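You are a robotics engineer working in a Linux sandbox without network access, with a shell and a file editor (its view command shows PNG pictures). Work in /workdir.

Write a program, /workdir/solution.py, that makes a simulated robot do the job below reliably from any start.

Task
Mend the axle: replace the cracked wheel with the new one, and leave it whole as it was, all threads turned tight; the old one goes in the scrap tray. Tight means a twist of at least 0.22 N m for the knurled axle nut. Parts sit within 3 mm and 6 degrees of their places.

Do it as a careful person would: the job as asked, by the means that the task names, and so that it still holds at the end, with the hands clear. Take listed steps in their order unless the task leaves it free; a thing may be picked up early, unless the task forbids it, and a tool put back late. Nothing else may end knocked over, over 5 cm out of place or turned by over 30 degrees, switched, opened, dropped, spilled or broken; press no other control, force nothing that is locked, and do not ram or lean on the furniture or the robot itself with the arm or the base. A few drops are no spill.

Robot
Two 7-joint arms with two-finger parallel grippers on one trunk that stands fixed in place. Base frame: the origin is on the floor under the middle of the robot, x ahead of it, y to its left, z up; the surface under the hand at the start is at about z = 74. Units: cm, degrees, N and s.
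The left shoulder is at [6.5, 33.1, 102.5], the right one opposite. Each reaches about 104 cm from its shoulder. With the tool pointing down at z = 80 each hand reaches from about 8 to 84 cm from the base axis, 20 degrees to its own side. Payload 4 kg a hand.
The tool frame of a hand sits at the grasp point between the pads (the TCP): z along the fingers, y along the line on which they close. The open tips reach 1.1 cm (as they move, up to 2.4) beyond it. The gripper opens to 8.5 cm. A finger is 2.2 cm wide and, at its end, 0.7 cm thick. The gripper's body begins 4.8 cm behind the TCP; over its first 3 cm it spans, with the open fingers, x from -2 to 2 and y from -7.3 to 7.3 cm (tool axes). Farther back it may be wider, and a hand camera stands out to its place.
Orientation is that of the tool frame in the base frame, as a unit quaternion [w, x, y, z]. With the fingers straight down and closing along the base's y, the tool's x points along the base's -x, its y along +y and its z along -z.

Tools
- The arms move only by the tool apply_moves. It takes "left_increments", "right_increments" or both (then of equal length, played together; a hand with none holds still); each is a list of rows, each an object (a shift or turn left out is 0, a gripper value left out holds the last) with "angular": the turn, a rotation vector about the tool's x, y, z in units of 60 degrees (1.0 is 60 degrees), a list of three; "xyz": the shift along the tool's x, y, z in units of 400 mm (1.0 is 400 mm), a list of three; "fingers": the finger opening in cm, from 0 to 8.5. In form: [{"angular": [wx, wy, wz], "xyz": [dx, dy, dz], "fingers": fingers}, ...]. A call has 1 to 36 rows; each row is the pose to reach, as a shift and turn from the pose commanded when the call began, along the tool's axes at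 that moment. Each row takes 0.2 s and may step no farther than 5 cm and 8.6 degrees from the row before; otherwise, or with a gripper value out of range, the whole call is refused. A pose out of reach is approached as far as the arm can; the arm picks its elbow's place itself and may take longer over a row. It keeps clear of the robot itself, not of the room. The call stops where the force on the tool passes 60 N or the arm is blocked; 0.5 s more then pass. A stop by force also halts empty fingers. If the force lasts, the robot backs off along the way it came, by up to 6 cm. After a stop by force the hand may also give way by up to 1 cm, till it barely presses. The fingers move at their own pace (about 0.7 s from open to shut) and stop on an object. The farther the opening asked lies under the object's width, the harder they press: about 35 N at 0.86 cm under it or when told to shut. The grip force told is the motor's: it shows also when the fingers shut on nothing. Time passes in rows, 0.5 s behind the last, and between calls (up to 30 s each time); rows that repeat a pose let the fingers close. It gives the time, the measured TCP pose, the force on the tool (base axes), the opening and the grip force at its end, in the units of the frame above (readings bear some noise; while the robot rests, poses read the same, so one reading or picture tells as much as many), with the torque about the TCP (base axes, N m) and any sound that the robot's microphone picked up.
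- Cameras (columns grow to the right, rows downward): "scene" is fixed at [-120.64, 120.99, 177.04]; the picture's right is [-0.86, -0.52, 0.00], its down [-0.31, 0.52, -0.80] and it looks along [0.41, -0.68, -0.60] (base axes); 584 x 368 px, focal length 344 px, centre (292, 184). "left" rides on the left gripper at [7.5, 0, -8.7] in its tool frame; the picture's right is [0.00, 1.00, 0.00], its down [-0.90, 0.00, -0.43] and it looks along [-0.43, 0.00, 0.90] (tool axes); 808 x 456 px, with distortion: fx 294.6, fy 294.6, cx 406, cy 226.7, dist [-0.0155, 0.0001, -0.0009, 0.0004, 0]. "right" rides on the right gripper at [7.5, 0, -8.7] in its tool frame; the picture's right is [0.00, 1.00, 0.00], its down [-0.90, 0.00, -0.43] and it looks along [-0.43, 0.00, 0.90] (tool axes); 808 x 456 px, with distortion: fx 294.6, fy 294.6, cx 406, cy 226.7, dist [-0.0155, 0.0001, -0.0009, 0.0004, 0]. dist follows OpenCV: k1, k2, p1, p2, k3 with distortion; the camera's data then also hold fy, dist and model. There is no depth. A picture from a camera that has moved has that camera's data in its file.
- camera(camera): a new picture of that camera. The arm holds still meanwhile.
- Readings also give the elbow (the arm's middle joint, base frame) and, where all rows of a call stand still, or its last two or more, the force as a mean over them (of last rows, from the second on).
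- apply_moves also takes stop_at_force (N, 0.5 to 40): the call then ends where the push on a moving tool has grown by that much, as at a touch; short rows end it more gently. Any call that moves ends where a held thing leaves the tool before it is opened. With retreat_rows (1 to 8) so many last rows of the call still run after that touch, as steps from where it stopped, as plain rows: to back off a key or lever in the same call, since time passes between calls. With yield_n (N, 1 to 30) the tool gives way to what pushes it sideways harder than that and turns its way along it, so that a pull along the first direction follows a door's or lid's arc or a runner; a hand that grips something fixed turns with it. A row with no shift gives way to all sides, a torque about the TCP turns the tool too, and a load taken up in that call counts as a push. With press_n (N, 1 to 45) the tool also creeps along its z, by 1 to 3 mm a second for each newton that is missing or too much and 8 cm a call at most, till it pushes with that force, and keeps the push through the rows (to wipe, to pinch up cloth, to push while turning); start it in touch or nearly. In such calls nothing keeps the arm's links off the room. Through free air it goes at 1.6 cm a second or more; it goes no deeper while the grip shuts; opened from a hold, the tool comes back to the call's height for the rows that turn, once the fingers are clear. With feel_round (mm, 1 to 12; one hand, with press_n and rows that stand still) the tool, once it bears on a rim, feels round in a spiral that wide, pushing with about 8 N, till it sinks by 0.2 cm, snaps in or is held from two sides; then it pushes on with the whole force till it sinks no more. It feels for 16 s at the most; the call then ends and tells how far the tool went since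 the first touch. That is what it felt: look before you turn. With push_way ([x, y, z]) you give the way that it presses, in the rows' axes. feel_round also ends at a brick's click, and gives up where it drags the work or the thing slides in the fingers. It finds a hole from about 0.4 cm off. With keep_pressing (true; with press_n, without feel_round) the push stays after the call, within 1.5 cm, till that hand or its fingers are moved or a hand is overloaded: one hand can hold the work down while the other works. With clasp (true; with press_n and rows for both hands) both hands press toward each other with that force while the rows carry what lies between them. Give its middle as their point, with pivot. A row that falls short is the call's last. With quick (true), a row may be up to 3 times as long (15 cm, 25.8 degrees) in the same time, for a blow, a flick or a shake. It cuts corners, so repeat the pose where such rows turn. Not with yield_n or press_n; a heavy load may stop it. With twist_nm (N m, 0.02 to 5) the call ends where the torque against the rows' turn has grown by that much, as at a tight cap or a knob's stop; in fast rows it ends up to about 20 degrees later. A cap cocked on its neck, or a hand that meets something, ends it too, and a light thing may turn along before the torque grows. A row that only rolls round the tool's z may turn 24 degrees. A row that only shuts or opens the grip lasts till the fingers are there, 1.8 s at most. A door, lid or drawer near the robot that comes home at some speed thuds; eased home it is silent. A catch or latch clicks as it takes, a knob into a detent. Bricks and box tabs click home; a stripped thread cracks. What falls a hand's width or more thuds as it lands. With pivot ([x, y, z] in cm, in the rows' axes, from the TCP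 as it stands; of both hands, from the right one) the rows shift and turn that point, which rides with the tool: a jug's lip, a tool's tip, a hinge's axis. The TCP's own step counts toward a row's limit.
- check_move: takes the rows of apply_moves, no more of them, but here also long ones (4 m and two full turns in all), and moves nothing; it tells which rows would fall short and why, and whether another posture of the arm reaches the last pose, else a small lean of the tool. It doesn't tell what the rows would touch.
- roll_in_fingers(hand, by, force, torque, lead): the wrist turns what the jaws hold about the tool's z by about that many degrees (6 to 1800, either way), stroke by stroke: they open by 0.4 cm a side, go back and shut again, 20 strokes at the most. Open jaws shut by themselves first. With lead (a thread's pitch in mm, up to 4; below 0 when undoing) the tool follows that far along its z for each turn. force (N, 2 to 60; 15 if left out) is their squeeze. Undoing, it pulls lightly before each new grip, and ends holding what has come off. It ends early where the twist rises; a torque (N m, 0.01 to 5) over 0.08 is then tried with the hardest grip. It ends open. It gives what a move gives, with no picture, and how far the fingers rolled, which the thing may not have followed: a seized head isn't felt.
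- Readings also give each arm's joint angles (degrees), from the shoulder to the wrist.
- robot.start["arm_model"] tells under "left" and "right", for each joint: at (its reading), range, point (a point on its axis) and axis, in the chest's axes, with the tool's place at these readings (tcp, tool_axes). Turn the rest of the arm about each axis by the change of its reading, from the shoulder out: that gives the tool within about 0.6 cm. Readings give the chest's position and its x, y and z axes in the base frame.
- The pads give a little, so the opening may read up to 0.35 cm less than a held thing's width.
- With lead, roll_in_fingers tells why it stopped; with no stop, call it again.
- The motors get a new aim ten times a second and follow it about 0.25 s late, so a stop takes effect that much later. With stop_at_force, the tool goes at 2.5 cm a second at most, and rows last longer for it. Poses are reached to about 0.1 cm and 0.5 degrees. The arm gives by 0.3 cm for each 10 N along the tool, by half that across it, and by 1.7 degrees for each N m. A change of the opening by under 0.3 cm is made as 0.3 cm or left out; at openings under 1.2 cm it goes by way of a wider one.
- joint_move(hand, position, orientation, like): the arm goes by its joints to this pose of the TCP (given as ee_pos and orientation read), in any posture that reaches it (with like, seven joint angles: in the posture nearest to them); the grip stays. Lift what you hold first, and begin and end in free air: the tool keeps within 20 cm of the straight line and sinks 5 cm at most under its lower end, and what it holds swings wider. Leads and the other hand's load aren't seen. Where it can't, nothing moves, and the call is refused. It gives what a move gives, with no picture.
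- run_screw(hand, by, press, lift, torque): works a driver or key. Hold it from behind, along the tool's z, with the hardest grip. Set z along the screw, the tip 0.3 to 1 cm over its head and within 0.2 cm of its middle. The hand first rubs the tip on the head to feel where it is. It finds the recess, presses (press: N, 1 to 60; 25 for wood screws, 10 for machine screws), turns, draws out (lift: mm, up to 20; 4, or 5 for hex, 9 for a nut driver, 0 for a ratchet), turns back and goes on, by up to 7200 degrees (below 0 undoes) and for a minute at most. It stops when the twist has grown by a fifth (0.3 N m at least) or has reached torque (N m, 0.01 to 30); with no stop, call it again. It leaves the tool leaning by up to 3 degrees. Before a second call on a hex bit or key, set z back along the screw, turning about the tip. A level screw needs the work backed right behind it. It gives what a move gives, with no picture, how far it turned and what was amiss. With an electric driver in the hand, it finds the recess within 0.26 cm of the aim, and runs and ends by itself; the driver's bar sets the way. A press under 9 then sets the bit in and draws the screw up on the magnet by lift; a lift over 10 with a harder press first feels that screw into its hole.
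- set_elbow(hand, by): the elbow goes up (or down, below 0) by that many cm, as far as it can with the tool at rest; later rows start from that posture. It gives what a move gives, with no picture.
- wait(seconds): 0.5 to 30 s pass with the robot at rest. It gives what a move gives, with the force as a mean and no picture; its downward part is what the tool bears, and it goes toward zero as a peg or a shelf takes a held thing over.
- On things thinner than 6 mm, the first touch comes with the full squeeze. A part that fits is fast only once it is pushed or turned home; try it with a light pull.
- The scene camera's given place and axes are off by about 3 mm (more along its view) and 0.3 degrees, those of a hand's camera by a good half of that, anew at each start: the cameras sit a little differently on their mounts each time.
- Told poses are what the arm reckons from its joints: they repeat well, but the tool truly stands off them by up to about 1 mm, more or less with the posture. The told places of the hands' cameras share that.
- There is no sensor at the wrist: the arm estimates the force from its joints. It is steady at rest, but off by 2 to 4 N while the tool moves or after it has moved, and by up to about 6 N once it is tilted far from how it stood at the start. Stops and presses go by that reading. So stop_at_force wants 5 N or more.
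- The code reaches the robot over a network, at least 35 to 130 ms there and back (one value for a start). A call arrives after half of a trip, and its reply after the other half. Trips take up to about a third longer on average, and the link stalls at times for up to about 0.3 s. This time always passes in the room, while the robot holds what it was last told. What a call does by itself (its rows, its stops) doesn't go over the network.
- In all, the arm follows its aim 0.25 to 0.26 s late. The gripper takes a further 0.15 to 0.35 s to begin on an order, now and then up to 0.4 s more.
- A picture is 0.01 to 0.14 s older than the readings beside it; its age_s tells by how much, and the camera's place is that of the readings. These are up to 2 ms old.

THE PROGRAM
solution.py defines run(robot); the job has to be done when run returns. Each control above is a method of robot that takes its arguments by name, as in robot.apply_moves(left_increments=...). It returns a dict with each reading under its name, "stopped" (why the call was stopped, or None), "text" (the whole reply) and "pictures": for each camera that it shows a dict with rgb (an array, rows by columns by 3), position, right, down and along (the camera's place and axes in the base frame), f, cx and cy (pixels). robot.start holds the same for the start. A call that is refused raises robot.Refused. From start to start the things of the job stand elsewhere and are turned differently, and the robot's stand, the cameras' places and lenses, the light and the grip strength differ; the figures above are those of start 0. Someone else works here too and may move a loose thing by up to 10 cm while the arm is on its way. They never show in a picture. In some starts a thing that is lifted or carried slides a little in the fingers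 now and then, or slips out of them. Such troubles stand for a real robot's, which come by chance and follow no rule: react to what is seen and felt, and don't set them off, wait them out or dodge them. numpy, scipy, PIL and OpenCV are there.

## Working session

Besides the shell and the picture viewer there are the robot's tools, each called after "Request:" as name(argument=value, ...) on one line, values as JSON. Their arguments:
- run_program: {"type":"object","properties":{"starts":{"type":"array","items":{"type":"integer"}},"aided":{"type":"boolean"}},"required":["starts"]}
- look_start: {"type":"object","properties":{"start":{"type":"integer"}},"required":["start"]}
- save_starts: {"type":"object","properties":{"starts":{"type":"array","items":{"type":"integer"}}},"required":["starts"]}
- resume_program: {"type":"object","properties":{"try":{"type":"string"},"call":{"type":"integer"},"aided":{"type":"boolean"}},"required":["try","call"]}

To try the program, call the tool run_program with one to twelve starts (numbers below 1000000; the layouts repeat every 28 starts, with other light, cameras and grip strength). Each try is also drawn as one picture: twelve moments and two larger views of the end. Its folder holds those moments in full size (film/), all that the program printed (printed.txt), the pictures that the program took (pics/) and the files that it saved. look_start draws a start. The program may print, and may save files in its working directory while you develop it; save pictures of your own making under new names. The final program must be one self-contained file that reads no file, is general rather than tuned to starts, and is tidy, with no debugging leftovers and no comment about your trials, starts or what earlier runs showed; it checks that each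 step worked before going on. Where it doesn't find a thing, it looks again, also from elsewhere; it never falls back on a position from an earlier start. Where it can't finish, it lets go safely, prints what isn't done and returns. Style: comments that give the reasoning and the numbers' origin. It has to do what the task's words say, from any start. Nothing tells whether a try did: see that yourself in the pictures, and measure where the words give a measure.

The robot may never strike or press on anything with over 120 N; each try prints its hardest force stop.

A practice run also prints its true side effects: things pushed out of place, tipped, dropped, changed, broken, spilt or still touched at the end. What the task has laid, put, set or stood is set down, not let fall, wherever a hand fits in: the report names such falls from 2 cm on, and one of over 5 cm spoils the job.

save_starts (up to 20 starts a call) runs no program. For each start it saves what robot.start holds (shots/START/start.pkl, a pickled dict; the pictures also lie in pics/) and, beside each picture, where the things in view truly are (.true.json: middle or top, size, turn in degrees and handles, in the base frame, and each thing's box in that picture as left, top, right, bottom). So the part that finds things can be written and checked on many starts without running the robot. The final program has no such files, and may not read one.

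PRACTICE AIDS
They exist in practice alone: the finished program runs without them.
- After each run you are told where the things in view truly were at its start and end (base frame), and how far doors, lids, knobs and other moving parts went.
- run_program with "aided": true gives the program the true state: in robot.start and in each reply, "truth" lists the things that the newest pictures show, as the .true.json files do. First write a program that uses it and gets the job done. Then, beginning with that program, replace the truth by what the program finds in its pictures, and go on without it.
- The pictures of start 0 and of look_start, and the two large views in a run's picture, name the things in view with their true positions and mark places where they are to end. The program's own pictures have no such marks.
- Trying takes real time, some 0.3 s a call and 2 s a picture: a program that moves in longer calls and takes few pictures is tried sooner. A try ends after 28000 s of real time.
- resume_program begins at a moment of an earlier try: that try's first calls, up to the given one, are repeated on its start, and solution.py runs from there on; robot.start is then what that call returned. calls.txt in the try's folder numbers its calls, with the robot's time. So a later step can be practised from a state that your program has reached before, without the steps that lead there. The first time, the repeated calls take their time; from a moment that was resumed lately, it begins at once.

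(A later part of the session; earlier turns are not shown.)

```bash
cd /workdir; cut -c1-260 runs/013_start0/log.txt | sed -n 1,135p
```

```text
  #1 t4 l n18  [36.12, 23.74, 118.17] F [1.0, 0.6, -0.6] T [-0.15, 0.07, 0.0] w 8.52 J [62, 0, 45, 82, 0, 98, 73] 
  #2 t9 l n19  [41.95, 25.0, 112.11] F [0.8, 1.5, 0.8] T [-0.08, 0.02, -0.13] w 8.52 J [36, -17, 8, 118, 26, 47, -41] 
  #3 t13 r n18  [43.67, -16.37, 111.83] F [1.3, 1.3, -1.0] T [-0.15, 0.24, -0.07] w 8.52 J [19, 13, -5, 77, 1, 88, 65] 
  #4 t17 r n19  [41.92, -24.98, 112.0] F [-0.5, 2.2, 0.2] T [-0.16, -0.04, -0.17] w 8.52 J [1, -17, -15, 117, 10, 43, -24] 
  #5 pic left wheel [60.0, 17.0, 77.8] t0 | wheel [50.6, 36.4, 76.2] t0 | wheel [60.0, 17.0, 91.0] t0 | washer [60.0, 17.0, 93.4] t0 | nut [60.0, 17.0, 94.5] t0 | CR [60.0, 17.0, 84.4] t0 | tray [81.0, -13.6, 74.4] tNone
  #6 pic right wheel [60.0, 17.0, 77.8] t0 | wheel [50.6, 36.4, 76.2] t0 | wheel [60.0, 17.0, 91.0] t0 | washer [60.0, 17.0, 93.4] t0 | nut [60.0, 17.0, 94.5] t0 | CR [60.0, 17.0, 84.4] t0 | tray [81.0, -13.6, 74.4] tNone
survey [([60.2, 17.2, 93.3], 0.99), ([60.0, 17.0, 92.8], 0.9), ([50.8, 36.6, 78.4], 0.83)] [ 80.3 -13.8  76.8]
  #7 t22 l n11  [28.04, 50.02, 114.95] F [0.5, 0.9, -0.6] T [-0.17, -0.15, -0.08] w 8.52 J [28, -12, 53, 93, 9, 93, -15] 
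  #8 t26 r n16  [59.76, 17.04, 102.51] F [-0.3, 1.7, 0.6] T [-0.15, -0.05, -0.12] w 5.64 J [33, 41, -33, 67, 54, 50, -56] 
  #9 pic right wheel [60.0, 17.0, 77.8] t0 | wheel [50.6, 36.4, 76.2] t0 | wheel [60.0, 17.0, 91.0] t0 | washer [60.0, 17.0, 93.4] t0 | nut [60.0, 17.0, 94.5] t0 | CR [60.0, 17.0, 84.4] t0 | tray [81.0, -13.6, 74.4] tNone
sight [([60.11, 16.93, 92.88], 1.0)]
  #10 t32 r n25  [28.32, -50.21, 114.92] F [1.2, 0.9, 1.1] T [-0.18, 0.24, -0.06] w 5.64 J [-35, -4, 2, 91, 0, 92, -2] 
  #11 t36 l n16  [59.49, 16.98, 102.17] F [0.9, 0.2, 1.2] T [0.0, 0.01, 0.01] w 5.64 J [47, 16, 27, 105, 19, 26, -41] 
  #12 pic left wheel [60.0, 17.0, 77.8] t0 | wheel [50.6, 36.4, 76.2] t0 | wheel [60.0, 17.0, 91.0] t0 | nut [60.0, 17.0, 94.5] t0 | CR [60.0, 17.0, 84.4] t0 | tray [81.0, -13.6, 74.4] tNone
sight [([60.17, 17.21, 93.22], 1.0)]
  #13 t40 l n19  [60.19, 17.24, 99.47] F [-0.2, 1.2, 0.1] T [-0.19, -0.34, 0.0] w 5.64 J [32, 39, 33, 63, -21, 82, -95] 
  #14 pic left wheel [60.0, 17.0, 77.8] t0 | wheel [50.6, 36.4, 76.2] t0 | wheel [60.0, 17.0, 91.0] t0 | washer [60.0, 17.0, 93.4] t0 | nut [60.0, 17.0, 94.5] t0 | CR [60.0, 17.0, 84.4] t0 | tray [81.0, -13.6, 74.4] tNone | tray [81.0, -13.6, 75.4] t0
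sight [([59.95, 17.33, 93.07], 0.99)]
  #15 t45 l n21  [60.24, 17.21, 99.36] F [0.7, 0.2, -0.8] T [-0.05, 0.05, -0.05] w 5.64 J [20, 37, 9, 63, -6, 79, 4] 
  #16 pic left wheel [60.0, 17.0, 77.8] t0 | wheel [50.6, 36.4, 76.2] t0 | wheel [60.0, 17.0, 91.0] t0 | washer [60.0, 17.0, 93.4] t0 | nut [60.0, 17.0, 94.5] t0 | CR [60.0, 17.0, 84.4] t0 | tray [81.0, -13.6, 74.4] tNone | tray [81.0, -13.6, 75.4] t0
sight [([60.25, 17.11, 93.07], 1.0)]
  #17 t50 l n21  [60.11, 17.2, 99.43] F [0.1, 0.6, 0.0] T [-0.21, -0.08, 0.0] w 5.64 J [8, 38, -16, 62, 10, 80, 103] 
  #18 pic left wheel [60.0, 17.0, 77.8] t0 | wheel [50.6, 36.4, 76.2] t0 | wheel [60.0, 17.0, 91.0] t0 | washer [60.0, 17.0, 93.4] t0 | nut [60.0, 17.0, 94.5] t0 | CR [60.0, 17.0, 84.4] t0 | tray [81.0, -13.6, 74.4] tNone | tray [81.0, -13.6, 75.4] t0
sight [([59.92, 16.92, 93.08], 1.0)]
calib [ 6.0014e+01  1.7121e+01 -2.2100e-01  5.0000e-02 -1.2500e-01] [ 0.    0.01  0.01 -0.01 -0.    0.    0.01 -0.   -0.01]
trim right [ 0.19 -0.21 -0.26]
trim left [-0.14  0.08 -0.08]
  #19 t52 l n2  [60.08, 17.2, 102.44] F [0.0, 0.2, 0.5] T [-0.1, -0.04, -0.1] w 5.64 J [8, 37, -16, 58, 10, 85, 103] 
  #20 t56 l n21  [60.03, 17.09, 102.36] F [0.7, -0.8, 0.1] T [0.1, 0.09, 0.0] w 5.13 J [20, 36, 8, 59, -5, 85, 3] 
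  #21 t58 l n2  [60.03, 17.08, 99.41] F [0.8, -0.1, 0.0] T [-0.04, 0.06, 0.16] w 5.13 J [20, 37, 8, 63, -5, 80, 3] 
  #22 pic left wheel [60.0, 17.0, 77.8] t0 | wheel [50.6, 36.4, 76.2] t0 | wheel [60.0, 17.0, 91.0] t0 | washer [60.0, 17.0, 93.4] t0 | nut [60.0, 17.0, 94.5] t0 | CR [60.0, 17.0, 84.4] t0 | tray [81.0, -13.6, 74.4] tNone | tray [81.0, -13.6, 75.4] t0
on axle nut (array([60.02, 17.12, 95.28]), 0.87, 0.5)
  #23 t63 l n21  [60.06, 17.2, 99.36] F [-0.4, 0.9, 0.2] T [-0.25, -0.2, -0.03] w 5.13 J [7, 38, -18, 63, 11, 79, 103] 
  #24 t65 l n7 {'stop_at_force': 8.0} [59.99, 17.12, 96.29] F [0.8, 1.0, 0.6] T [-0.19, 0.1, -0.01] w 5.13 J [7, 39, -17, 67, 11, 74, 102] 
  #25 t66 l n1  [60.01, 17.1, 96.32] F [2.6, 0.1, 0.5] T [-0.13, 0.18, 0.02] w 3.57 J [7, 39, -18, 67, 11, 74, 102] 
  #26 t71 l n12  [60.0, 17.09, 96.42] F [1.5, 1.4, 2.1] T [-0.24, 0.3, 0.17] w 3.57 J [47, 51, 71, 69, -47, 88, -78] 
  #27 t75 l n12  [60.01, 17.05, 96.38] F [0.9, 0.8, -0.2] T [-0.17, 0.13, -0.02] w 4.56 J [-12, 55, -72, 66, 51, 89, 78] 
  #28 t79 l n12  [59.97, 17.11, 96.52] F [0.1, 2.6, -1.0] T [-0.05, -0.18, 0.14] w 3.57 J [48, 52, 74, 69, -50, 90, -76] 
  #29 t83 l n12  [59.96, 17.09, 96.44] F [1.7, 1.5, -1.3] T [-0.15, 0.22, -0.05] w 4.56 J [-12, 57, -76, 66, 55, 91, 76] 
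  #30 t87 l n12  [59.97, 17.13, 96.59] F [-0.2, 5.0, 0.2] T [-0.22, -0.13, 0.03] w 3.57 J [48, 52, 75, 69, -50, 90, -76] 
  #31 t91 l n12  [60.04, 17.1, 96.61] F [0.7, -0.4, -0.2] T [-0.02, 0.15, 0.0] w 4.59 J [-12, 57, -76, 66, 55, 91, 76] 
  #32 t95 l n12  [59.99, 17.14, 96.69] F [-0.6, 3.6, -0.2] T [-0.09, -0.12, 0.02] w 3.6 J [48, 53, 75, 69, -50, 90, -76] 
  #33 t99 l n12  [60.03, 17.14, 96.7] F [0.2, 1.3, 0.8] T [-0.19, -0.03, -0.05] w 4.53 J [-12, 57, -76, 65, 55, 92, 77] 
  #34 t103 l n12  [59.95, 17.1, 96.8] F [0.6, 2.3, 0.1] T [-0.2, 0.02, -0.02] w 3.6 J [47, 52, 75, 69, -50, 91, -76] 
  #35 t107 l n12  [59.94, 17.08, 96.81] F [0.6, 0.9, 0.4] T [-0.15, 0.07, -0.08] w 4.59 J [-12, 56, -76, 65, 54, 92, 76] 
  #36 t111 l n12  [59.98, 17.1, 96.88] F [0.3, 2.3, 0.1] T [-0.35, 0.01, -0.01] w 3.51 J [47, 52, 75, 69, -50, 91, -76] 
  #37 t115 l n12  [59.96, 17.0, 96.85] F [1.1, 0.6, -0.1] T [-0.15, 0.2, 0.02] w 4.56 J [-12, 56, -75, 65, 54, 91, 76] 
  #38 t119 l n12  [59.95, 17.13, 96.96] F [-0.2, 4.6, 0.8] T [-0.12, 0.14, -0.05] w 3.57 J [48, 52, 75, 69, -50, 91, -76] 
  #39 t123 l n12  [59.97, 17.13, 96.93] F [0.9, 0.9, 0.7] T [-0.09, 0.03, 0.05] w 4.56 J [-12, 56, -75, 65, 54, 91, 76] 
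  #40 t127 l n12  [59.97, 17.09, 97.04] F [-0.2, 2.1, 0.2] T [-0.1, -0.05, -0.08] w 3.6 J [47, 52, 75, 68, -50, 91, -76] 
  #41 t131 l n12  [59.99, 17.08, 96.99] F [0.8, 0.7, -0.1] T [-0.23, 0.08, -0.06] w 4.56 J [-12, 56, -76, 65, 54, 91, 77] 
  #42 t135 l n12  [59.97, 17.13, 97.1] F [0.4, 2.2, 0.6] T [-0.1, 0.04, -0.11] w 3.6 J [47, 52, 75, 68, -50, 91, -76] 
  #43 t139 l n12  [60.03, 17.11, 97.12] F [1.0, 1.2, 0.7] T [-0.2, 0.08, -0.06] w 4.59 J [-12, 56, -75, 65, 54, 91, 77] 
  #44 t143 l n12  [59.97, 17.04, 97.23] F [0.2, -0.2, 0.6] T [0.0, -0.15, -0.03] w 3.57 J [47, 52, 75, 68, -50, 92, -76] 
  #45 t147 l n12  [60.0, 17.15, 97.25] F [0.4, 0.6, -0.5] T [-0.07, -0.04, -0.01] w 4.56 J [-11, 54, -72, 65, 51, 90, 78] 
  #46 t151 l n12  [59.96, 17.08, 97.25] F [0.1, 2.4, -0.5] T [-0.35, -0.12, 0.06] w 3.51 J [47, 52, 75, 68, -50, 91, -76] 
  #47 t156 l n12  [59.94, 17.12, 97.27] F [0.6, 0.4, -0.6] T [-0.12, -0.06, 0.01] w 4.56 J [-11, 54, -72, 65, 51, 90, 78] 
  #48 t160 l n12  [59.98, 17.08, 97.34] F [1.4, 1.6, 0.2] T [-0.15, 0.13, -0.01] w 3.6 J [48, 52, 76, 68, -50, 92, -76] 
  #49 t162 l n11 {'stop_at_force': 7.0} [59.95, 17.06, 99.35] F [0.4, 0.8, -1.2] T [-0.14, -0.07, -0.06] w 3.6 J [47, 51, 76, 65, -49, 94, -77] 
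  #50 t164 l n2  [59.97, 17.08, 102.44] F [0.7, 0.3, -1.1] T [-0.22, -0.01, -0.13] w 3.6 J [46, 49, 76, 61, -48, 98, -79] 
  #51 t169 l n23  [39.96, 17.06, 102.39] F [0.9, 0.2, 0.0] T [0.06, 0.17, -0.13] w 3.6 J [72, 15, 61, 100, -14, 72, 17] 
  #52 t171 l n9  [40.08, 17.19, 79.1] F [1.0, 1.3, 0.4] T [-0.28, 0.04, 0.05] w 3.6 J [53, 38, 41, 120, -42, 37, 42] 
  #53 t174 l n10 {'stop_at_force': 6.0} [40.13, 17.12, 76.77] F [0.3, 1.0, 0.7] T [-0.13, -0.04, 0.06] w 3.6 J [51, 41, 38, 120, -46, 34, 45] STOP stopped in row 10 (left hand): the force on the tool changed by as much as was asked; the commanded pose now lies
  #54 t176 l n1  [40.13, 17.12, 76.77] F [0.6, 0.9, 0.3] T [-0.18, -0.07, 0.06] w 5.19 J [51, 41, 38, 120, -46, 34, 45] 
  #55 t177 l n3  [40.11, 17.15, 81.69] F [0.6, 1.1, 0.2] T [-0.13, 0.03, 0.11] w 5.19 J [56, 35, 44, 119, -38, 40, 39] 
  #56 pic left wheel [60.0, 17.0, 77.8] t0 | wheel [50.6, 36.4, 76.2] t0 | wheel [60.0, 17.0, 91.0] t0 | nut [40.1, 17.1, 74.8] t0 | CR [60.0, 17.0, 84.4] t0 | tray [81.0, -13.6, 74.4] tNone
spot nut [([40.02, 17.2, 75.59], 0.96, 0.0)]
  #57 t179 l n8  [40.08, 17.13, 102.33] F [0.1, 1.9, 0.2] T [-0.36, -0.03, -0.05] w 5.19 J [72, 15, 61, 100, -14, 72, 17] 
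  #58 t182 l n8  [60.02, 17.18, 102.4] F [-0.1, 0.7, 0.1] T [-0.32, -0.08, -0.04] w 4.8 J [39, 42, 53, 60, -32, 91, 21] 
  #59 t183 l n2  [60.0, 17.04, 99.19] F [0.3, 0.9, 0.1] T [-0.06, -0.05, 0.04] w 4.8 J [41, 43, 54, 65, -34, 85, 22] 
  #60 pic left wheel [60.0, 17.0, 77.8] t0 | wheel [50.6, 36.4, 76.2] t0 | wheel [60.0, 17.0, 91.0] t0 | washer [60.0, 17.0, 93.4] t0 | nut [40.1, 17.1, 74.8] t0 | CR [60.0, 17.0, 84.4] t0 | tray [81.0, -13.6, 74.4] tNone | tray [81.0, -13.6, 75.4] t0
on axle washer (array([60.06, 17.11, 93.79]), 0.9, 2.2)
  #61 t185 l n7 {'stop_at_force': 8.0} [59.99, 17.14, 95.76] F [1.0, 1.0, 1.3] T [-0.15, 0.13, 0.18] w 4.8 J [41, 44, 52, 69, -34, 80, 24] 
  #62 t187 l n1  [60.05, 17.06, 96.08] F [0.7, -0.4, 5.7] T [-0.07, 0.11, -0.05] w 0.93 J [41, 44, 52, 69, -34, 80, 24] 
  #63 t188 l n1  [60.05, 17.06, 96.08] F [0.9, 0.7, 0.8] T [-0.15, 0.06, 0.07] w 4.8 J [41, 44, 52, 69, -34, 80, 24] 
  #64 t189 l n1 {'stop_at_force': 8.0} [59.95, 17.25, 95.37] F [0.6, 1.3, 1.4] T [-0.24, 0.03, -0.03] w 4.8 J [41, 45, 52, 70, -34, 80, 24] 
  #65 t190 l n2  [59.99, 17.11, 95.54] F [0.2, 1.6, 0.8] T [-0.42, 0.05, -0.14] w 4.8 J [41, 45, 52, 69, -34, 80, 24] 
  #66 t191 l n2  [60.0, 17.1, 95.67] F [0.2, 1.2, 0.6] T [-0.31, 0.04, -0.19] w 4.8 J [41, 44, 52, 69, -34, 80, 24] 
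  #67 t193 l n1  [60.0, 17.11, 95.67] F [0.4, 1.3, 0.9] T [-0.29, 0.05, -0.18] w 3.15 J [41, 44, 52, 69, -34, 80, 24] 
  #68 t195 l n8 {'stop_at_force': 15.0} [60.05, 17.14, 99.22] F [0.8, 1.2, 0.0] T [-0.18, 0.1, -0.02] w 3.15 J [40, 43, 52, 65, -33, 85, 22] 
  #69 t196 l n2  [60.03, 17.1, 102.38] F [0.2, 0.8, 0.6] T [-0.11, -0.02, 0.09] w 3.15 J [39, 42, 52, 60, -32, 90, 20] 
  #70 t199 l n10  [37.0, 4.12, 102.44] F [1.9, 0.5, 0.3] T [-0.06, 0.18, -0.12] w 3.15 J [79, 21, 52, 91, -17, 75, 18] 
  #71 t201 l n9  [37.03, 4.23, 78.9] F [0.5, 0.9, 0.7] T [-0.2, 0.08, -0.09] w 3.15 J [68, 41, 37, 111, -38, 40, 36] 
  #72 t204 l n9 {'stop_at_force': 6.0} [37.05, 4.11, 76.49] F [0.0, 0.3, 1.1] T [-0.13, -0.09, 0.11] w 3.15 J [66, 43, 35, 111, -41, 37, 38] STOP stopped in row 9 (left hand): the force on the tool changed by as much as was asked; the commanded pose now lies o
  #73 t205 l n1  [37.05, 4.11, 76.49] F [0.0, 0.1, 1.0] T [-0.12, -0.11, 0.11] w 4.83 J [66, 43, 35, 111, -41, 37, 38] 
  #74 t206 l n3  [36.99, 4.09, 81.45] F [0.2, 0.8, 0.3] T [-0.13, 0.0, -0.03] w 4.83 J [70, 38, 40, 110, -35, 44, 33] 
  #75 pic left wheel [60.0, 17.0, 77.8] t0 | wheel [50.6, 36.4, 76.2] t0 | wheel [60.0, 17.0, 91.0] t0 | washer [37.0, 4.1, 74.2] t0 | nut [40.1, 17.1, 74.8] t0 | CR [60.0, 17.0, 84.4] t0 | tray [81.0, -13.6, 74.4] tNone
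spot washer [([37.05, 4.21, 74.5], 0.75, 0.0)]
  #76 t209 l n8  [37.12, 4.1, 102.38] F [0.5, 0.6, 0.6] T [-0.11, -0.02, 0.05] w 4.83 J [79, 22, 52, 91, -17, 75, 19] 
  #77 t212 l n12  [59.44, 17.09, 102.42] F [0.7, 1.0, 1.3] T [-0.19, 0.06, -0.1] w 5.64 J [73, 25, 67, 106, -24, 27, -1] 
  #78 pic left wheel [60.0, 17.0, 77.8] t0 | wheel [50.6, 36.4, 76.2] t0 | wheel [60.0, 17.0, 91.0] t0 | nut [40.1, 17.1, 74.8] t0 | CR [60.0, 17.0, 84.4] t0 | tray [81.0, -13.6, 74.4] tNone
on axle top wheel (array([60.  , 17.07, 93.22]), 1.0, 0.3)
wear 0.47 0.34
  #79 pic left wheel [60.0, 17.0, 77.8] t0 | wheel [50.6, 36.4, 76.2] t0 | wheel [60.0, 17.0, 91.0] t0 | nut [40.1, 17.1, 74.8] t0 | CR [60.0, 17.0, 84.4] t0 | tray [81.0, -13.6, 74.4] tNone
on axle top wheel (array([60.01, 17.07, 93.23]), 1.0, 0.2)
  #80 t218 l n16 {'stop_at_force': 8.0} [59.4, 17.08, 94.39] F [1.0, -0.2, 0.9] T [0.11, 0.09, 0.01] w 5.64 J [62, 29, 50, 114, -32, 12, 4] 
  #81 t219 l n2  [59.48, 17.12, 94.51] F [0.8, 0.0, 0.8] T [0.01, 0.03, -0.02] w 5.64 J [62, 28, 50, 114, -32, 12, 4] 
  #82 t220 l n2  [59.36, 17.08, 94.49] F [0.7, 0.1, 1.1] T [-0.01, -0.01, -0.07] w 5.64 J [62, 28, 50, 114, -32, 12, 4] 
  #83 t221 l n1  [59.43, 17.04, 94.46] F [0.8, 0.1, 0.9] T [-0.09, 0.12, 0.01] w 3.99 J [62, 29, 51, 113, -32, 12, 3] 
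  #84 t225 l n16 {'stop_at_force': 15.0} [59.46, 16.97, 102.43] F [1.0, 2.7, -1.6] T [-0.44, 0.07, -0.18] w 3.99 J [74, 25, 67, 106, -25, 27, -1] 
  #85 t227 l n8  [53.32, -2.64, 102.37] F [0.3, 2.1, -0.9] T [-0.18, 0.1, -0.17] w 3.99 J [87, 28, 60, 100, -25, 29, -2] 
  #86 t230 l n8  [53.49, -2.7, 82.13] F [0.8, 0.4, -1.5] T [0.05, -0.01, -0.13] w 3.99 J [60, 41, 21, 112, -34, -7, 4] 
  #87 t232 l n10 {'stop_at_force': 6.0} [53.54, -2.79, 79.62] F [1.4, -0.1, 3.0] T [-0.22, 0.12, 0.0] w 3.99 J [57, 44, 17, 112, -33, -11, 3] 
  #88 t234 l n1  [53.54, -2.8, 79.63] F [0.8, 0.8, 0.9] T [-0.15, 0.06, -0.08] w 5.61 J [57, 44, 17, 112, -33, -11, 3] 
  #89 t235 l n3  [53.49, -2.73, 84.49] F [0.7, 1.0, 0.6] T [-0.15, 0.12, -0.06] w 5.61 J [64, 39, 26, 112, -35, -2, 5] 
  #90 pic left wheel [60.0, 17.0, 77.8] t0 | wheel [50.6, 36.4, 76.2] t0 | wheel [54.1, -3.0, 76.2] t0 | nut [40.1, 17.1, 74.8] t0 | CR [60.0, 17.0, 84.4] t0 | tray [81.0, -13.6, 74.4] tNone | tray [81.0, -13.6, 75.4] t0
spot top wheel [([54.08, -2.95, 78.36], 0.98, 0.3)]
  #91 t238 l n7  [53.55, -2.72, 102.38] F [0.9, 0.5, 1.4] T [-0.1, 0.23, -0.11] w 5.61 J [86, 28, 59, 100, -24, 28, -3] 
  #92 t240 l n8  [59.42, 17.09, 102.33] F [1.7, 0.3, 1.6] T [-0.15, 0.15, -0.07] w 4.59 J [73, 25, 67, 106, -25, 27, -1] 
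  #93 t241 l n2  [59.45, 17.11, 99.61] F [0.6, 1.4, 1.6] T [-0.23, 0.13, -0.14] w 4.59 J [71, 26, 62, 109, -27, 22, 0] 
  #94 t246 l n21 {'stop_at_force': 8.0} [59.38, 17.01, 89.44] F [0.9, 0.9, -0.2] T [-0.13, 0.05, -0.02] w 4.59 J [53, 32, 38, 117, -35, 2, 5] 
  #95 t247 l n2  [59.5, 17.08, 89.5] F [1.0, 0.7, -0.2] T [-0.01, 0.0, -0.14] w 4.59 J [53, 32, 37, 116, -35, 2, 5] 
  #96 t248 l n2  [59.5, 17.05, 89.38] F [1.2, 0.7, 0.1] T [-0.04, 0.0, 0.01] w 4.59 J [53, 32, 37, 117, -35, 2, 5] 
  #97 t249 l n1  [59.4, 17.04, 89.4] F [0.5, 0.6, 0.0] T [-0.12, -0.03, -0.01] w 3.0 J [53, 32, 37, 117, -35, 2, 5] 
  #98 t254 l n21 {'stop_at_force': 15.0} [59.4, 17.06, 99.65] F [1.2, 1.1, 0.6] T [-0.15, 0.17, -0.06] w 3.0 J [71, 27, 63, 109, -28, 22, 0] 
  #99 t255 l n2  [59.43, 17.07, 102.38] F [1.9, 0.5, 1.2] T [-0.03, 0.15, -0.08] w 3.0 J [74, 25, 67, 106, -25, 27, -1] 
  #100 t258 l n11  [39.6, -4.67, 102.41] F [2.4, 1.8, 2.0] T [-0.21, 0.52, -0.33] w 3.0 J [118, 19, 76, 115, -16, 24, -7] 
  #101 t260 l n9  [39.53, -4.65, 79.3] F [2.0, 1.2, 0.8] T [-0.1, 0.28, -0.15] w 3.0 J [71, 41, 16, 129, -23, -23, -9] 
  #102 t263 l n9 {'stop_at_force': 6.0} [39.57, -4.66, 76.8] F [2.0, 1.2, 3.8] T [-0.15, 0.38, -0.05] w 3.0 J [70, 45, 14, 129, -22, -27, -11] 
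  #103 t264 l n1  [39.55, -4.65, 76.68] F [2.5, 0.8, 1.6] T [-0.08, 0.34, -0.19] w 4.65 J [70, 45, 14, 129, -22, -28, -11] 
  #104 t265 l n3  [39.59, -4.61, 81.85] F [2.3, 0.3, 1.9] T [0.1, 0.37, -0.19] w 4.65 J [72, 36, 18, 129, -24, -19, -6] 
  #105 pic left wheel [60.0, 17.0, 77.8] t0 | wheel [50.6, 36.4, 76.2] t0 | spacer [40.1, -4.9, 75.1] t0 | wheel [54.1, -3.0, 76.2] t0 | nut [40.1, 17.1, 74.8] t0 | CR [60.0, 17.0, 84.4] t0 | tray [81.0, -13.6, 74.4] tNone | tray [81.0, -13.6, 75.4] t0
spot upper spacer [([40.06, -4.88, 76.19], 1.0, 0.0)]
  #106 t268 l n8  [39.58, -4.73, 102.37] F [1.7, 1.4, 1.3] T [-0.16, 0.23, -0.23] w 4.65 J [118, 18, 75, 115, -15, 23, -8] 
  #107 t271 l n11  [59.47, 17.15, 102.47] F [1.1, 0.3, 0.7] T [-0.09, 0.04, 0.0] w 5.64 J [73, 25, 67, 106, -23, 27, -2] 
  #108 pic left wheel [60.0, 17.0, 77.8] t0 | wheel [50.6, 36.4, 76.2] t0 | spacer [40.1, -4.9, 75.1] t0 | wheel [54.1, -3.0, 76.2] t0 | nut [40.1, 17.1, 74.8] t0 | CR [60.0, 17.0, 84.4] t0 | tray [81.0, -13.6, 74.4] tNone
on axle middle wheel (array([59.98, 17.1 , 86.66]), 0.89, 0.5)
wear 0.12 0.81
  #109 t276 l n16  [27.96, 50.04, 114.93] F [0.6, 1.4, -0.5] T [-0.26, 0.01, -0.15] w 5.64 J [96, 7, 146, 93, -4, 93, 9] 
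  #110 t282 r n25  [59.47, 16.9, 102.24] F [-1.1, 3.5, 0.7] T [-0.38, -0.27, -0.28] w 5.64 J [32, 41, -33, 68, 54, 50, -57] 
  #111 pic right wheel [60.0, 17.0, 77.8] t0 | wheel [50.6, 36.4, 76.2] t0 | spacer [40.1, -4.9, 75.1] t0 | wheel [54.1, -3.0, 76.2] t0 | CR [60.0, 17.0, 84.4] t0 | tray [81.0, -13.6, 74.4] tNone
on axle middle wheel (array([59.99, 17.11, 86.62]), 0.84, 0.7)
  #112 t290 r n29 {'stop_at_force': 8.0} [59.51, 16.93, 87.89] F [-0.9, 2.3, -0.8] T [-0.15, -0.25, -0.15] w 5.64 J [37, 49, -22, 79, 67, 33, -76] 
  #113 t291 r n2  [59.54, 16.91, 87.94] F [-0.9, 2.3, -0.7] T [-0.17, -0.23, -0.16] w 5.64 J [37, 49, -22, 79, 67, 33, -76] 
  #114 t292 r n2  [59.45, 16.85, 87.84] F [-0.7, 2.3, -1.0] T [-0.19, -0.22, -0.2] w 5.64 J [37, 49, -22, 80, 67, 33, -76] 
```

```bash
cd /workdir; sed -n '136,$p' runs/013_start0/log.txt | sed -E 's/ J \[[^]]*\]//; s/(pic \w+).*/\1/; s/stopped in row//' | cut -c1-150 | awk 'NR<=175'; grep twist runs/013_start0/log.txt; grep -m1 STOP runs/013_start0/log.txt
```

```text
  #115 t293 r n1  [59.48, 16.8, 87.86] F [-0.6, 2.0, -1.0] T [-0.14, -0.27, -0.17] w 3.99 
  #116 t300 r n30 {'stop_at_force': 15.0} [59.43, 16.92, 102.37] F [-1.2, 1.8, -3.2] T [-0.11, -0.18, -0.18] w 3.99 
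  #117 t303 r n11  [59.26, -13.85, 102.43] F [-0.7, 2.8, -2.6] T [-0.2, -0.1, -0.24] w 3.99 
  #118 t305 r n7  [59.49, -13.75, 85.52] F [-0.5, 2.8, -2.1] T [-0.24, -0.11, -0.2] w 3.99 
  #119 t307 r n8  [79.69, -13.92, 83.84] F [-1.8, 2.2, -2.8] T [-0.3, -0.25, -0.12] w 3.99 
  #120 pic right
gauge [ 80.27 -13.97  82.61] [([80.35, -13.82, 82.57], 0.97, 0.6), ([80.68, -13.89, 82.51], 0.7, 4.6)]
tray [ 81.2 -13.5  76.8]
  #121 t309 r n2  [80.55, -13.65, 83.84] F [-1.1, 2.9, -2.6] T [-0.27, -0.08, -0.11] w 3.99 
  #122 t312 r n14 {'stop_at_force': 6.0} [80.57, -13.57, 80.06] F [-1.4, 2.4, -1.5] T [-0.19, -0.23, -0.18] w 3.99 
  #123 t313 r n1  [80.58, -13.56, 79.94] F [-1.2, 2.1, -0.9] T [-0.22, -0.23, -0.17] w 5.64 
  #124 t315 r n3  [80.59, -13.51, 85.09] F [0.4, 2.4, -0.6] T [-0.2, -0.09, -0.23] w 5.64 
  #125 pic right
spot middle wheel [([81.21, -13.49, 78.76], 0.98, 0.2)]
  #126 t317 r n7  [80.61, -13.56, 102.39] F [-0.8, 1.9, -0.8] T [-0.12, -0.23, -0.17] w 5.64 
  #127 t322 r n22  [27.98, -49.89, 114.95] F [1.0, 1.3, -0.3] T [-0.18, 0.18, 0.01] w 5.64 
  #128 t325 l n11  [50.39, 36.34, 102.32] F [1.6, 1.6, 1.3] T [-0.3, 0.02, -0.16] w 5.64 
  #129 t327 l n7  [50.36, 36.17, 84.66] F [1.1, -0.9, 0.0] T [-0.04, -0.05, 0.07] w 5.64 
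  #130 pic left
spot new wheel [([50.57, 36.4, 78.42], 0.99, 0.5)]
  #131 t330 l n11 {'stop_at_force': 8.0} [50.14, 36.03, 79.62] F [0.5, 0.9, 1.2] T [-0.35, 0.04, -0.17] w 5.64 
  #132 t331 l n2  [50.15, 36.02, 79.65] F [0.5, 0.9, 1.4] T [-0.35, 0.06, -0.17] w 5.64 
  #133 t332 l n2  [50.11, 36.09, 79.68] F [0.3, 0.8, 1.1] T [-0.14, 0.07, -0.11] w 5.64 
  #134 t334 l n1  [50.11, 36.09, 79.68] F [0.3, 0.7, 1.2] T [-0.16, 0.09, -0.11] w 3.99 
  #135 t337 l n9  [50.02, 36.21, 102.37] F [0.6, 0.6, -1.3] T [-0.12, -0.07, -0.2] w 3.99 
  #136 t339 l n8  [59.55, 17.1, 102.41] F [1.1, -0.3, -0.7] T [-0.04, 0.18, -0.11] w 3.99 
  #137 pic left
gauge [ 60.13  17.14 101.18] [([60.08, 17.13, 101.11], 0.96, 0.8), ([60.19, 17.15, 100.84], 0.66, 0.9)]
  #138 t340 l n2  [59.44, 17.11, 101.56] F [1.5, -0.3, -0.8] T [-0.13, 0.29, -0.06] w 3.99 
  #139 t341 l n2  [59.48, 17.12, 101.61] F [1.4, -0.1, -0.5] T [-0.12, 0.31, -0.08] w 3.99 
  #140 t349 l n35 {'stop_at_force': 6.0} [59.52, 17.01, 87.89] F [-0.3, 1.3, 3.4] T [-0.27, 0.1, 0.08] w 3.99 
  #141 t350 l n1  [59.52, 17.04, 87.69] F [1.1, 1.2, 1.5] T [-0.11, 0.18, -0.04] w 5.64 
  #142 t352 l n6  [59.42, 17.15, 102.44] F [1.5, 0.3, 1.3] T [-0.23, 0.14, -0.04] w 5.64 
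  #143 pic left
on axle new wheel (array([60.02, 17.14, 86.73]), 0.94, 0.2)
  #144 t357 l n11  [39.56, -4.63, 102.29] F [1.2, 1.3, 1.1] T [-0.12, 0.15, -0.05] w 4.65 
  #145 t359 l n8  [39.64, -4.52, 81.8] F [1.2, 2.0, 0.8] T [-0.34, 0.14, -0.25] w 4.65 
  #146 pic left
spot upper spacer [([40.06, -4.9, 76.18], 1.0, 0.0)]
  #147 t362 l n10 {'stop_at_force': 8.0} [39.53, -4.65, 76.87] F [1.2, 1.1, 2.0] T [-0.05, 0.17, -0.17] w 4.65 
  #148 t363 l n2  [39.52, -4.66, 76.76] F [1.2, 1.2, 1.7] T [-0.07, 0.12, -0.2] w 4.65 
  #149 t364 l n2  [39.63, -4.62, 76.86] F [1.2, 1.1, 1.6] T [-0.01, 0.14, -0.13] w 4.65 
  #150 t365 l n1  [39.62, -4.62, 76.86] F [1.1, 0.9, 1.6] T [0.02, 0.12, -0.09] w 3.0 
  #151 t368 l n9  [39.48, -4.59, 102.37] F [1.0, 0.5, 1.4] T [-0.04, 0.08, -0.06] w 3.0 
  #152 t371 l n11  [59.47, 17.07, 102.43] F [0.8, 1.6, 0.8] T [-0.23, 0.07, -0.3] w 3.0 
  #153 t372 l n2  [59.43, 17.08, 99.61] F [1.7, 1.7, 1.2] T [-0.14, 0.13, -0.07] w 3.0 
  #154 pic left
gauge [60.01 17.11 98.98] [([59.96, 17.13, 98.95], 0.89, 0.0), ([59.99, 17.17, 98.58], 0.74, 0.1)]
  #155 t373 l n2  [59.51, 17.02, 98.79] F [0.7, 1.6, 0.7] T [-0.28, 0.07, -0.16] w 3.0 
  #156 t374 l n2  [59.49, 17.02, 98.82] F [0.8, 1.5, 0.8] T [-0.25, 0.09, -0.14] w 3.0 
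  #157 t375 l n2  [59.44, 17.11, 98.71] F [0.9, 1.3, 0.2] T [-0.13, -0.13, -0.2] w 3.0 
  #158 t380 l n24 {'stop_at_force': 6.0} [59.45, 17.06, 89.47] F [0.7, 0.8, 5.1] T [-0.18, 0.13, 0.0] w 3.0 
  #159 t382 l n1  [59.43, 17.07, 89.47] F [1.6, 0.7, 1.2] T [-0.17, 0.05, 0.02] w 4.65 
  #160 t384 l n5  [59.4, 17.17, 99.47] F [0.7, 0.7, 0.8] T [-0.13, 0.05, -0.14] w 4.65 
  #161 t385 l n2  [59.47, 17.16, 102.47] F [0.7, 1.1, 0.5] T [-0.2, 0.06, -0.25] w 4.65 
  #162 t387 l n8  [53.49, -2.8, 102.35] F [2.1, 2.4, 1.6] T [-0.35, 0.38, -0.39] w 5.64 
  #163 t389 l n7  [53.5, -2.84, 84.57] F [1.0, -0.1, 1.9] T [0.05, 0.1, 0.05] w 5.64 
  #164 pic left
spot top wheel [([54.07, -2.96, 78.38], 0.98, 0.2)]
  #165 t392 l n10 {'stop_at_force': 8.0} [53.53, -2.8, 79.61] F [0.7, -0.1, 2.3] T [0.04, 0.25, -0.22] w 5.64 
  #166 t394 l n1  [53.52, -2.79, 79.62] F [0.9, -0.1, 2.4] T [0.02, 0.24, -0.24] w 3.99 
  #167 t396 l n9  [53.54, -2.84, 102.47] F [1.2, 0.1, -1.6] T [-0.03, 0.23, -0.12] w 3.99 
  #168 t398 l n8  [59.54, 17.17, 102.34] F [1.1, 0.4, -1.8] T [-0.02, 0.0, -0.21] w 3.99 
  #169 pic left
gauge [ 60.12  17.2  101.11] [([60.11, 17.18, 101.08], 0.97, 1.3), ([60.44, 17.29, 101.04], 0.68, 4.3)]
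  #170 t400 l n2  [59.47, 17.05, 101.6] F [0.9, 1.1, -1.0] T [-0.19, 0.18, -0.16] w 3.99 
  #171 t401 l n2  [59.41, 17.13, 101.55] F [1.3, 1.1, -1.3] T [-0.25, 0.06, -0.11] w 3.99 
  #172 t405 l n19 {'stop_at_force': 6.0} [59.43, 17.07, 94.44] F [-0.4, -1.4, 2.7] T [-0.1, -0.04, -0.09] w 3.99 
  #173 t406 l n1  [59.42, 17.09, 94.32] F [-0.2, 0.4, 1.6] T [-0.1, -0.02, -0.06] w 5.61 
  #174 t408 l n4  [59.4, 17.09, 102.48] F [1.9, 0.0, 2.1] T [0.0, 0.39, 0.0] w 5.61 
  #175 pic left
on axle top wheel (array([59.98, 17.14, 93.2 ]), 1.0, 0.2)
  #176 t412 l n12  [37.1, 4.2, 102.3] F [1.7, 1.5, 0.6] T [-0.2, 0.2, -0.08] w 4.8 
  #177 t414 l n8  [37.01, 4.29, 81.46] F [1.6, 0.9, 0.4] T [-0.2, 0.2, -0.12] w 4.8 
  #178 pic left
spot washer [([37.03, 4.2, 74.49], 0.78, 0.0)]
  #179 t417 l n11 {'stop_at_force': 8.0} [37.09, 4.18, 76.41] F [1.8, 1.2, -1.1] T [-0.25, 0.13, 0.07] w 4.8 
  #180 t418 l n2  [36.99, 4.1, 76.44] F [1.9, 1.1, -1.2] T [-0.28, 0.12, 0.06] w 4.8 
  #181 t419 l n2  [37.01, 4.24, 76.46] F [1.7, 0.9, -0.8] T [-0.43, 0.09, -0.11] w 4.8 
  #182 t421 l n1  [37.01, 4.23, 76.47] F [1.6, 0.9, -0.6] T [-0.45, 0.04, -0.11] w 3.15 
  #183 t423 l n10  [37.08, 4.25, 102.42] F [0.5, 0.2, -1.0] T [-0.13, -0.02, -0.09] w 3.15 
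  #184 t426 l n10  [60.04, 17.15, 102.32] F [0.4, 0.7, 0.1] T [-0.12, 0.07, -0.07] w 3.15 
  #185 t427 l n2  [59.96, 17.03, 99.28] F [0.1, -0.1, 0.8] T [-0.03, -0.09, 0.09] w 3.15 
  #186 pic left
gauge [59.96 17.03 97.33] [([60.11, 16.98, 97.37], 0.81, 1.3), ([59.84, 17.1, 96.83], 0.63, 1.2)]
  #187 t428 l n2  [59.86, 17.2, 98.35] F [0.5, 0.6, 0.4] T [-0.08, 0.01, -0.1] w 3.15 
  #188 t429 l n2  [59.86, 17.22, 98.25] F [0.5, 0.7, 0.5] T [-0.14, 0.01, -0.11] w 3.15 
  #189 t430 l n2  [59.8, 17.16, 98.26] F [1.2, 0.7, 0.6] T [-0.26, 0.11, -0.09] w 3.15 
  #190 t434 l n15 {'stop_at_force': 6.0} [59.81, 17.17, 95.66] F [1.0, 1.1, 3.5] T [-0.2, 0.2, 0.01] w 3.15 
  #191 t435 l n1  [59.82, 17.17, 95.44] F [1.6, 1.5, 0.6] T [-0.23, 0.18, 0.03] w 4.83 
  #192 t436 l n3  [60.02, 17.08, 99.22] F [0.7, 1.4, 0.5] T [-0.33, 0.02, -0.06] w 4.83 
  #193 pic left
on axle washer (array([60.07, 17.13, 93.79]), 0.88, 1.9)
  #194 t438 l n2  [59.95, 17.1, 102.4] F [1.2, 1.7, 1.0] T [-0.43, 0.1, -0.12] w 4.83 
  #195 t440 l n8  [40.07, 17.29, 102.52] F [1.6, -0.4, 1.0] T [0.14, 0.01, 0.04] w 5.16 
  #196 t442 l n8  [39.85, 17.25, 81.57] F [0.8, -0.5, 1.1] T [-0.01, 0.1, -0.03] w 5.16 
  #197 pic left
spot nut [([40.06, 17.2, 75.6], 0.97, 0.0)]
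  #198 t445 l n10 {'stop_at_force': 8.0} [40.09, 17.14, 76.49] F [1.1, 0.9, 0.3] T [-0.22, 0.14, 0.03] w 5.16 
  #199 t446 l n2  [40.11, 17.12, 76.62] F [1.2, 1.0, 0.4] T [-0.3, 0.07, 0.02] w 5.16 
  #200 t447 l n2  [40.04, 17.23, 76.64] F [1.4, 0.9, 0.6] T [-0.37, -0.06, 0.06] w 5.16 
  #201 t449 l n1  [40.04, 17.22, 76.65] F [1.5, 0.8, 0.6] T [-0.35, -0.03, 0.08] w 3.6 
  #202 t452 l n10  [40.04, 17.25, 102.43] F [0.9, 1.2, -0.5] T [-0.4, 0.14, -0.12] w 3.6 
  #203 t454 l n8  [60.09, 17.11, 102.29] F [1.0, 0.7, 0.0] T [-0.29, 0.01, -0.09] w 3.6 
  #204 t455 l n2  [59.96, 17.08, 99.41] F [1.6, 0.2, 0.3] T [-0.07, 0.1, -0.27] w 3.6 
  #205 pic left
gauge [59.96 17.08 98.41] [([59.96, 17.12, 98.38], 0.93, 0.1), ([59.69, 17.21, 97.96], 0.78, 1.7), ([61.42, 16.7, 97.9], 0.57, 0.4)]
  #206 t456 l n2  [59.97, 17.14, 98.59] F [1.2, 0.7, 0.2] T [-0.05, -0.02, 0.0] w 3.6 
  #207 t457 l n2  [60.04, 17.04, 98.48] F [1.8, 1.2, 0.0] T [-0.29, 0.08, -0.04] w 3.6 
  #208 t458 l n2  [60.04, 17.05, 98.53] F [1.7, 1.1, 0.0] T [-0.28, 0.07, -0.08] w 3.6 
  #209 t461 l n8 {'stop_at_force': 6.0} [59.96, 17.09, 97.21] F [0.8, 1.1, 1.1] T [-0.31, 0.08, 0.05] w 3.6 STOP  8 (left hand): the force on the tool
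  #210 t463 l n7  [60.07, 17.15, 97.17] F [-0.2, -0.5, 0.7] T [-0.27, -0.02, 0.0] w 3.57 
  #211 t464 l n1  [60.08, 17.15, 97.17] F [0.6, 0.7, 1.2] T [-0.29, -0.02, 0.06] w 5.19 
  #212 t465 l n2  [59.95, 17.07, 97.14] F [0.6, 0.9, 1.2] T [-0.17, 0.03, -0.08] w 5.19 
  #213 t466 l n2  [60.05, 17.12, 97.27] F [0.3, 0.9, 0.9] T [-0.32, -0.11, 0.02] w 5.19 
  #214 t470 l n12  [60.04, 17.05, 97.23] F [0.4, 1.0, 0.0] T [-0.33, -0.02, -0.05] w 4.59 
  #215 t474 l n12  [60.02, 17.08, 97.1] F [-1.5, -2.9, 1.0] T [-0.24, -0.03, 0.02] w 3.51 
  #216 t479 l n12  [60.02, 17.1, 97.11] F [1.2, 0.2, 0.7] T [-0.1, 0.19, 0.09] w 4.56 
  #217 t483 l n12  [59.98, 17.03, 97.03] F [-2.1, -3.0, 0.5] T [-0.37, 0.13, -0.07] w 3.57 
  #218 t488 l n12  [60.09, 17.17, 97.0] F [1.2, 0.6, 0.2] T [-0.24, 0.04, -0.04] w 4.56 
  #219 t492 l n12  [59.95, 17.02, 96.93] F [-2.4, -2.3, 0.2] T [-0.25, 0.0, 0.07] w 3.57 
  #220 t496 l n12  [60.0, 17.18, 96.99] F [1.4, 1.9, 0.8] T [-0.35, 0.22, -0.01] w 4.56 
  #221 t500 l n12  [59.96, 17.02, 96.9] F [-2.1, -1.5, 1.1] T [-0.36, 0.02, 0.12] w 3.6 
  #222 t506 l n12  [60.08, 17.16, 96.9] F [0.7, 1.3, 0.1] T [-0.12, 0.04, -0.05] w 4.59 
  #223 t510 l n12  [59.98, 17.02, 96.82] F [-2.3, -2.6, 0.8] T [-0.14, -0.12, -0.04] w 3.6 
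  #224 t514 l n12  [60.05, 17.1, 96.72] F [0.4, 0.3, 1.2] T [-0.07, -0.04, -0.05] w 4.56 
  #225 t519 l n12  [60.01, 17.08, 96.71] F [-0.7, -1.7, 0.7] T [-0.31, 0.23, -0.04] w 3.57 
  #226 t524 l n12  [60.03, 17.13, 96.68] F [0.6, 0.7, 0.0] T [-0.09, -0.11, 0.0] w 4.56 
  #227 t528 l n12  [59.97, 17.06, 96.56] F [-1.8, -1.6, 0.4] T [-0.53, 0.0, -0.05] w 3.51 
  #228 t532 l n12  [60.06, 17.12, 96.6] F [0.8, 1.3, 0.9] T [-0.3, -0.08, 0.06] w 4.56 
  #229 t536 l n12  [59.99, 17.07, 96.5] F [-2.2, -2.2, 0.4] T [-0.55, -0.18, 0.09] w 3.57 
  #230 t541 l n12  [60.06, 17.09, 96.51] F [0.7, 1.1, 0.1] T [-0.26, -0.02, 0.08] w 4.59 
  #231 t546 l n12  [59.96, 17.05, 96.47] F [-2.0, -1.7, 0.6] T [-0.47, 0.05, 0.1] w 3.6 
  #232 t550 l n12  [60.06, 17.14, 96.43] F [0.2, 1.3, 0.9] T [-0.26, -0.14, -0.04] w 4.53 
  #233 t554 l n12  [60.07, 17.18, 96.44] F [-0.8, 2.2, 2.6] T [-0.17, 0.21, 0.02] w 3.57 
  #234 t558 l n12  [60.08, 17.14, 96.36] F [-0.4, 0.8, 1.4] T [-0.12, -0.06, -0.05] w 4.56 
  #235 t562 l n12  [60.04, 17.14, 96.46] F [-0.2, 2.1, 2.9] T [-0.28, 0.04, 0.15] w 3.57 
  #236 t565 l n7  [60.08, 17.13, 96.33] F [2.5, 1.3, 0.4] T [-0.41, 0.13, -0.02] w 4.56 
  #237 t566 l n3  [60.04, 17.06, 96.35] F [-0.2, -0.6, 0.0] T [-0.42, 0.09, 0.05] w 3.57 
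  #238 t567 l n1  [60.03, 17.07, 96.35] F [1.1, -0.9, -0.3] T [-0.37, 0.0, -0.05] w 3.57 
  #239 t568 l n1  [60.03, 17.07, 96.35] F [1.4, -1.1, -0.2] T [-0.33, -0.03, -0.13] w 3.57 
  #240 t569 l n1  [60.05, 17.17, 96.33] F [0.7, 1.6, -0.4] T [-0.18, 0.21, 0.12] w 4.59 
  #241 t570 l n1  [60.05, 17.15, 96.32] F [1.0, 1.7, -0.4] T [-0.21, 0.24, 0.12] w 4.59 
  #242 t571 l n1  [60.05, 17.15, 96.33] F [0.8, 1.6, -0.3] T [-0.2, 0.21, 0.1] w 4.59 
  #243 t572 l n3  [60.1, 17.15, 96.34] F [0.5, 1.7, 1.1] T [-0.21, -0.04, -0.05] w 4.59 
twist [np.float64(0.05), np.float64(-0.05), np.float64(-0.13)] [np.float64(0.12), np.float64(0.12), np.float64(0.1)]
  #244 t574 l n3  [60.01, 17.1, 96.36] F [-1.0, -0.3, 0.6] T [-0.12, 0.19, 0.16] w 3.57 
  #245 t575 l n1  [60.01, 17.1, 96.37] F [1.2, 0.3, -0.2] T [-0.18, 0.33, 0.13] w 3.57 
  #246 t576 l n1  [60.01, 17.1, 96.36] F [1.1, 0.4, -0.2] T [-0.07, 0.11, 0.12] w 3.57 
  #247 t577 l n1  [60.04, 17.15, 96.37] F [0.9, 1.3, -0.2] T [-0.25, 0.0, 0.04] w 4.59 
  #248 t578 l n1  [60.03, 17.14, 96.39] F [0.8, 1.3, -0.2] T [-0.25, -0.01, 0.02] w 4.59 
  #249 t579 l n1  [60.03, 17.14, 96.38] F [1.0, 1.4, -0.1] T [-0.27, 0.01, 0.02] w 4.59 
  #250 t580 l n3  [60.12, 17.16, 96.4] F [1.5, 1.2, 1.1] T [-0.24, 0.12, 0.04] w 4.59 
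twist [np.float64(0.16), np.float64(0.13), np.float64(0.12)] [np.float64(0.04), np.float64(0.02), np.float64(0.02)]
nut: twist -0.02 N m
  #251 t582 l n7  [60.03, 17.16, 96.38] F [-0.3, 1.4, 0.7] T [-0.38, -0.06, -0.06] w 4.59 
  #252 t587 l n12  [60.07, 17.16, 96.38] F [0.8, -0.2, 1.2] T [-0.09, -0.03, 0.12] w 3.57 
  #253 t589 l n7  [60.06, 17.12, 96.34] F [1.4, 1.3, 0.6] T [-0.15, 0.08, 0.03] w 4.56 
  #254 t591 l n3  [60.01, 17.09, 96.32] F [-1.1, -0.6, 0.5] T [-0.08, 0.08, 0.06] w 3.57 
  #255 t592 l n1  [60.0, 17.09, 96.32] F [-1.2, -1.0, 0.4] T [-0.03, 0.04, 0.04] w 3.57 
  #256 t593 l n1  [60.0, 17.09, 96.32] F [-1.5, -0.8, 1.2] T [-0.08, 0.1, -0.03] w 3.57 
  #257 t594 l n1  [60.1, 17.16, 96.32] F [1.5, 1.2, 0.6] T [-0.31, -0.01, 0.04] w 4.59 
  #258 t595 l n1  [60.09, 17.16, 96.33] F [1.5, 1.1, 0.6] T [-0.29, 0.0, 0.05] w 4.59 
  #259 t596 l n1  [60.09, 17.16, 96.33] F [1.5, 1.1, 0.6] T [-0.29, 0.0, 0.02] w 4.59 
  #260 t597 l n3  [59.99, 17.15, 96.34] F [0.0, 1.7, 0.0] T [-0.27, -0.02, 0.14] w 4.59 
twist [np.float64(0.06), np.float64(0.04), np.float64(-0.03)] [np.float64(0.04), np.float64(0.05), np.float64(0.02)]
  #261 t598 l n3  [60.01, 17.13, 96.36] F [-2.2, -1.7, 0.6] T [-0.09, 0.13, 0.15] w 3.57 
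  #262 t599 l n1  [60.01, 17.13, 96.36] F [-1.8, -1.7, 0.7] T [-0.2, 0.26, 0.12] w 3.57 
  #263 t600 l n1  [60.01, 17.13, 96.36] F [-2.7, -1.7, 1.5] T [-0.08, 0.16, -0.01] w 3.57 
  #264 t601 l n1  [60.1, 17.16, 96.42] F [1.0, 0.4, 1.1] T [-0.09, 0.04, 0.01] w 4.59 
  #265 t602 l n1  [60.07, 17.14, 96.35] F [0.8, 0.4, 0.5] T [-0.18, 0.17, 0.03] w 4.59 
  #266 t603 l n1  [60.07, 17.14, 96.36] F [0.8, 0.4, 0.6] T [-0.15, 0.19, 0.02] w 4.59 
  #267 t604 l n3  [60.04, 17.13, 96.29] F [0.8, 0.3, 0.5] T [0.04, 0.02, 0.05] w 4.59 
twist [np.float64(0.15), np.float64(0.12), np.float64(-0.01)] [np.float64(0.01), np.float64(0.03), np.float64(0.02)]
nut: twist 0.03 N m
twist [np.float64(0.05), np.float64(-0.05), np.float64(-0.13)] [np.float64(0.12), np.float64(0.12), np.float64(0.1)]
twist [np.float64(0.16), np.float64(0.13), np.float64(0.12)] [np.float64(0.04), np.float64(0.02), np.float64(0.02)]
nut: twist -0.02 N m
twist [np.float64(0.06), np.float64(0.04), np.float64(-0.03)] [np.float64(0.04), np.float64(0.05), np.float64(0.02)]
twist [np.float64(0.15), np.float64(0.12), np.float64(-0.01)] [np.float64(0.01), np.float64(0.03), np.float64(0.02)]
nut: twist 0.03 N m
twist [np.float64(0.12), np.float64(0.07), np.float64(0.03)] [np.float64(-0.05), np.float64(-0.05), np.float64(-0.04)]
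twist [np.float64(0.04), np.float64(0.05), np.float64(0.06)] [np.float64(-0.12), np.float64(-0.12), np.float64(-0.12)]
nut: twist 0.14 N m
twist [np.float64(0.04), np.float64(0.03), np.float64(-0.11)] [np.float64(0.07), np.float64(0.07), np.float64(0.05)]
twist [np.float64(0.1), np.float64(0.11), np.float64(0.07)] [np.float64(-0.07), np.float64(-0.06), np.float64(-0.07)]
nut: twist 0.04 N m
  #53 t174 l n10 {'stop_at_force': 6.0} [40.13, 17.12, 76.77] F [0.3, 1.0, 0.7] T [-0.13, -0.04, 0.06] w 3.6 J [51, 41, 38, 120, -46, 34, 45] STOP stopped in row 10 (left hand): the force on the tool changed by as much as was asked; the commanded pose now lies on the row's line, as far along as the tool got
```

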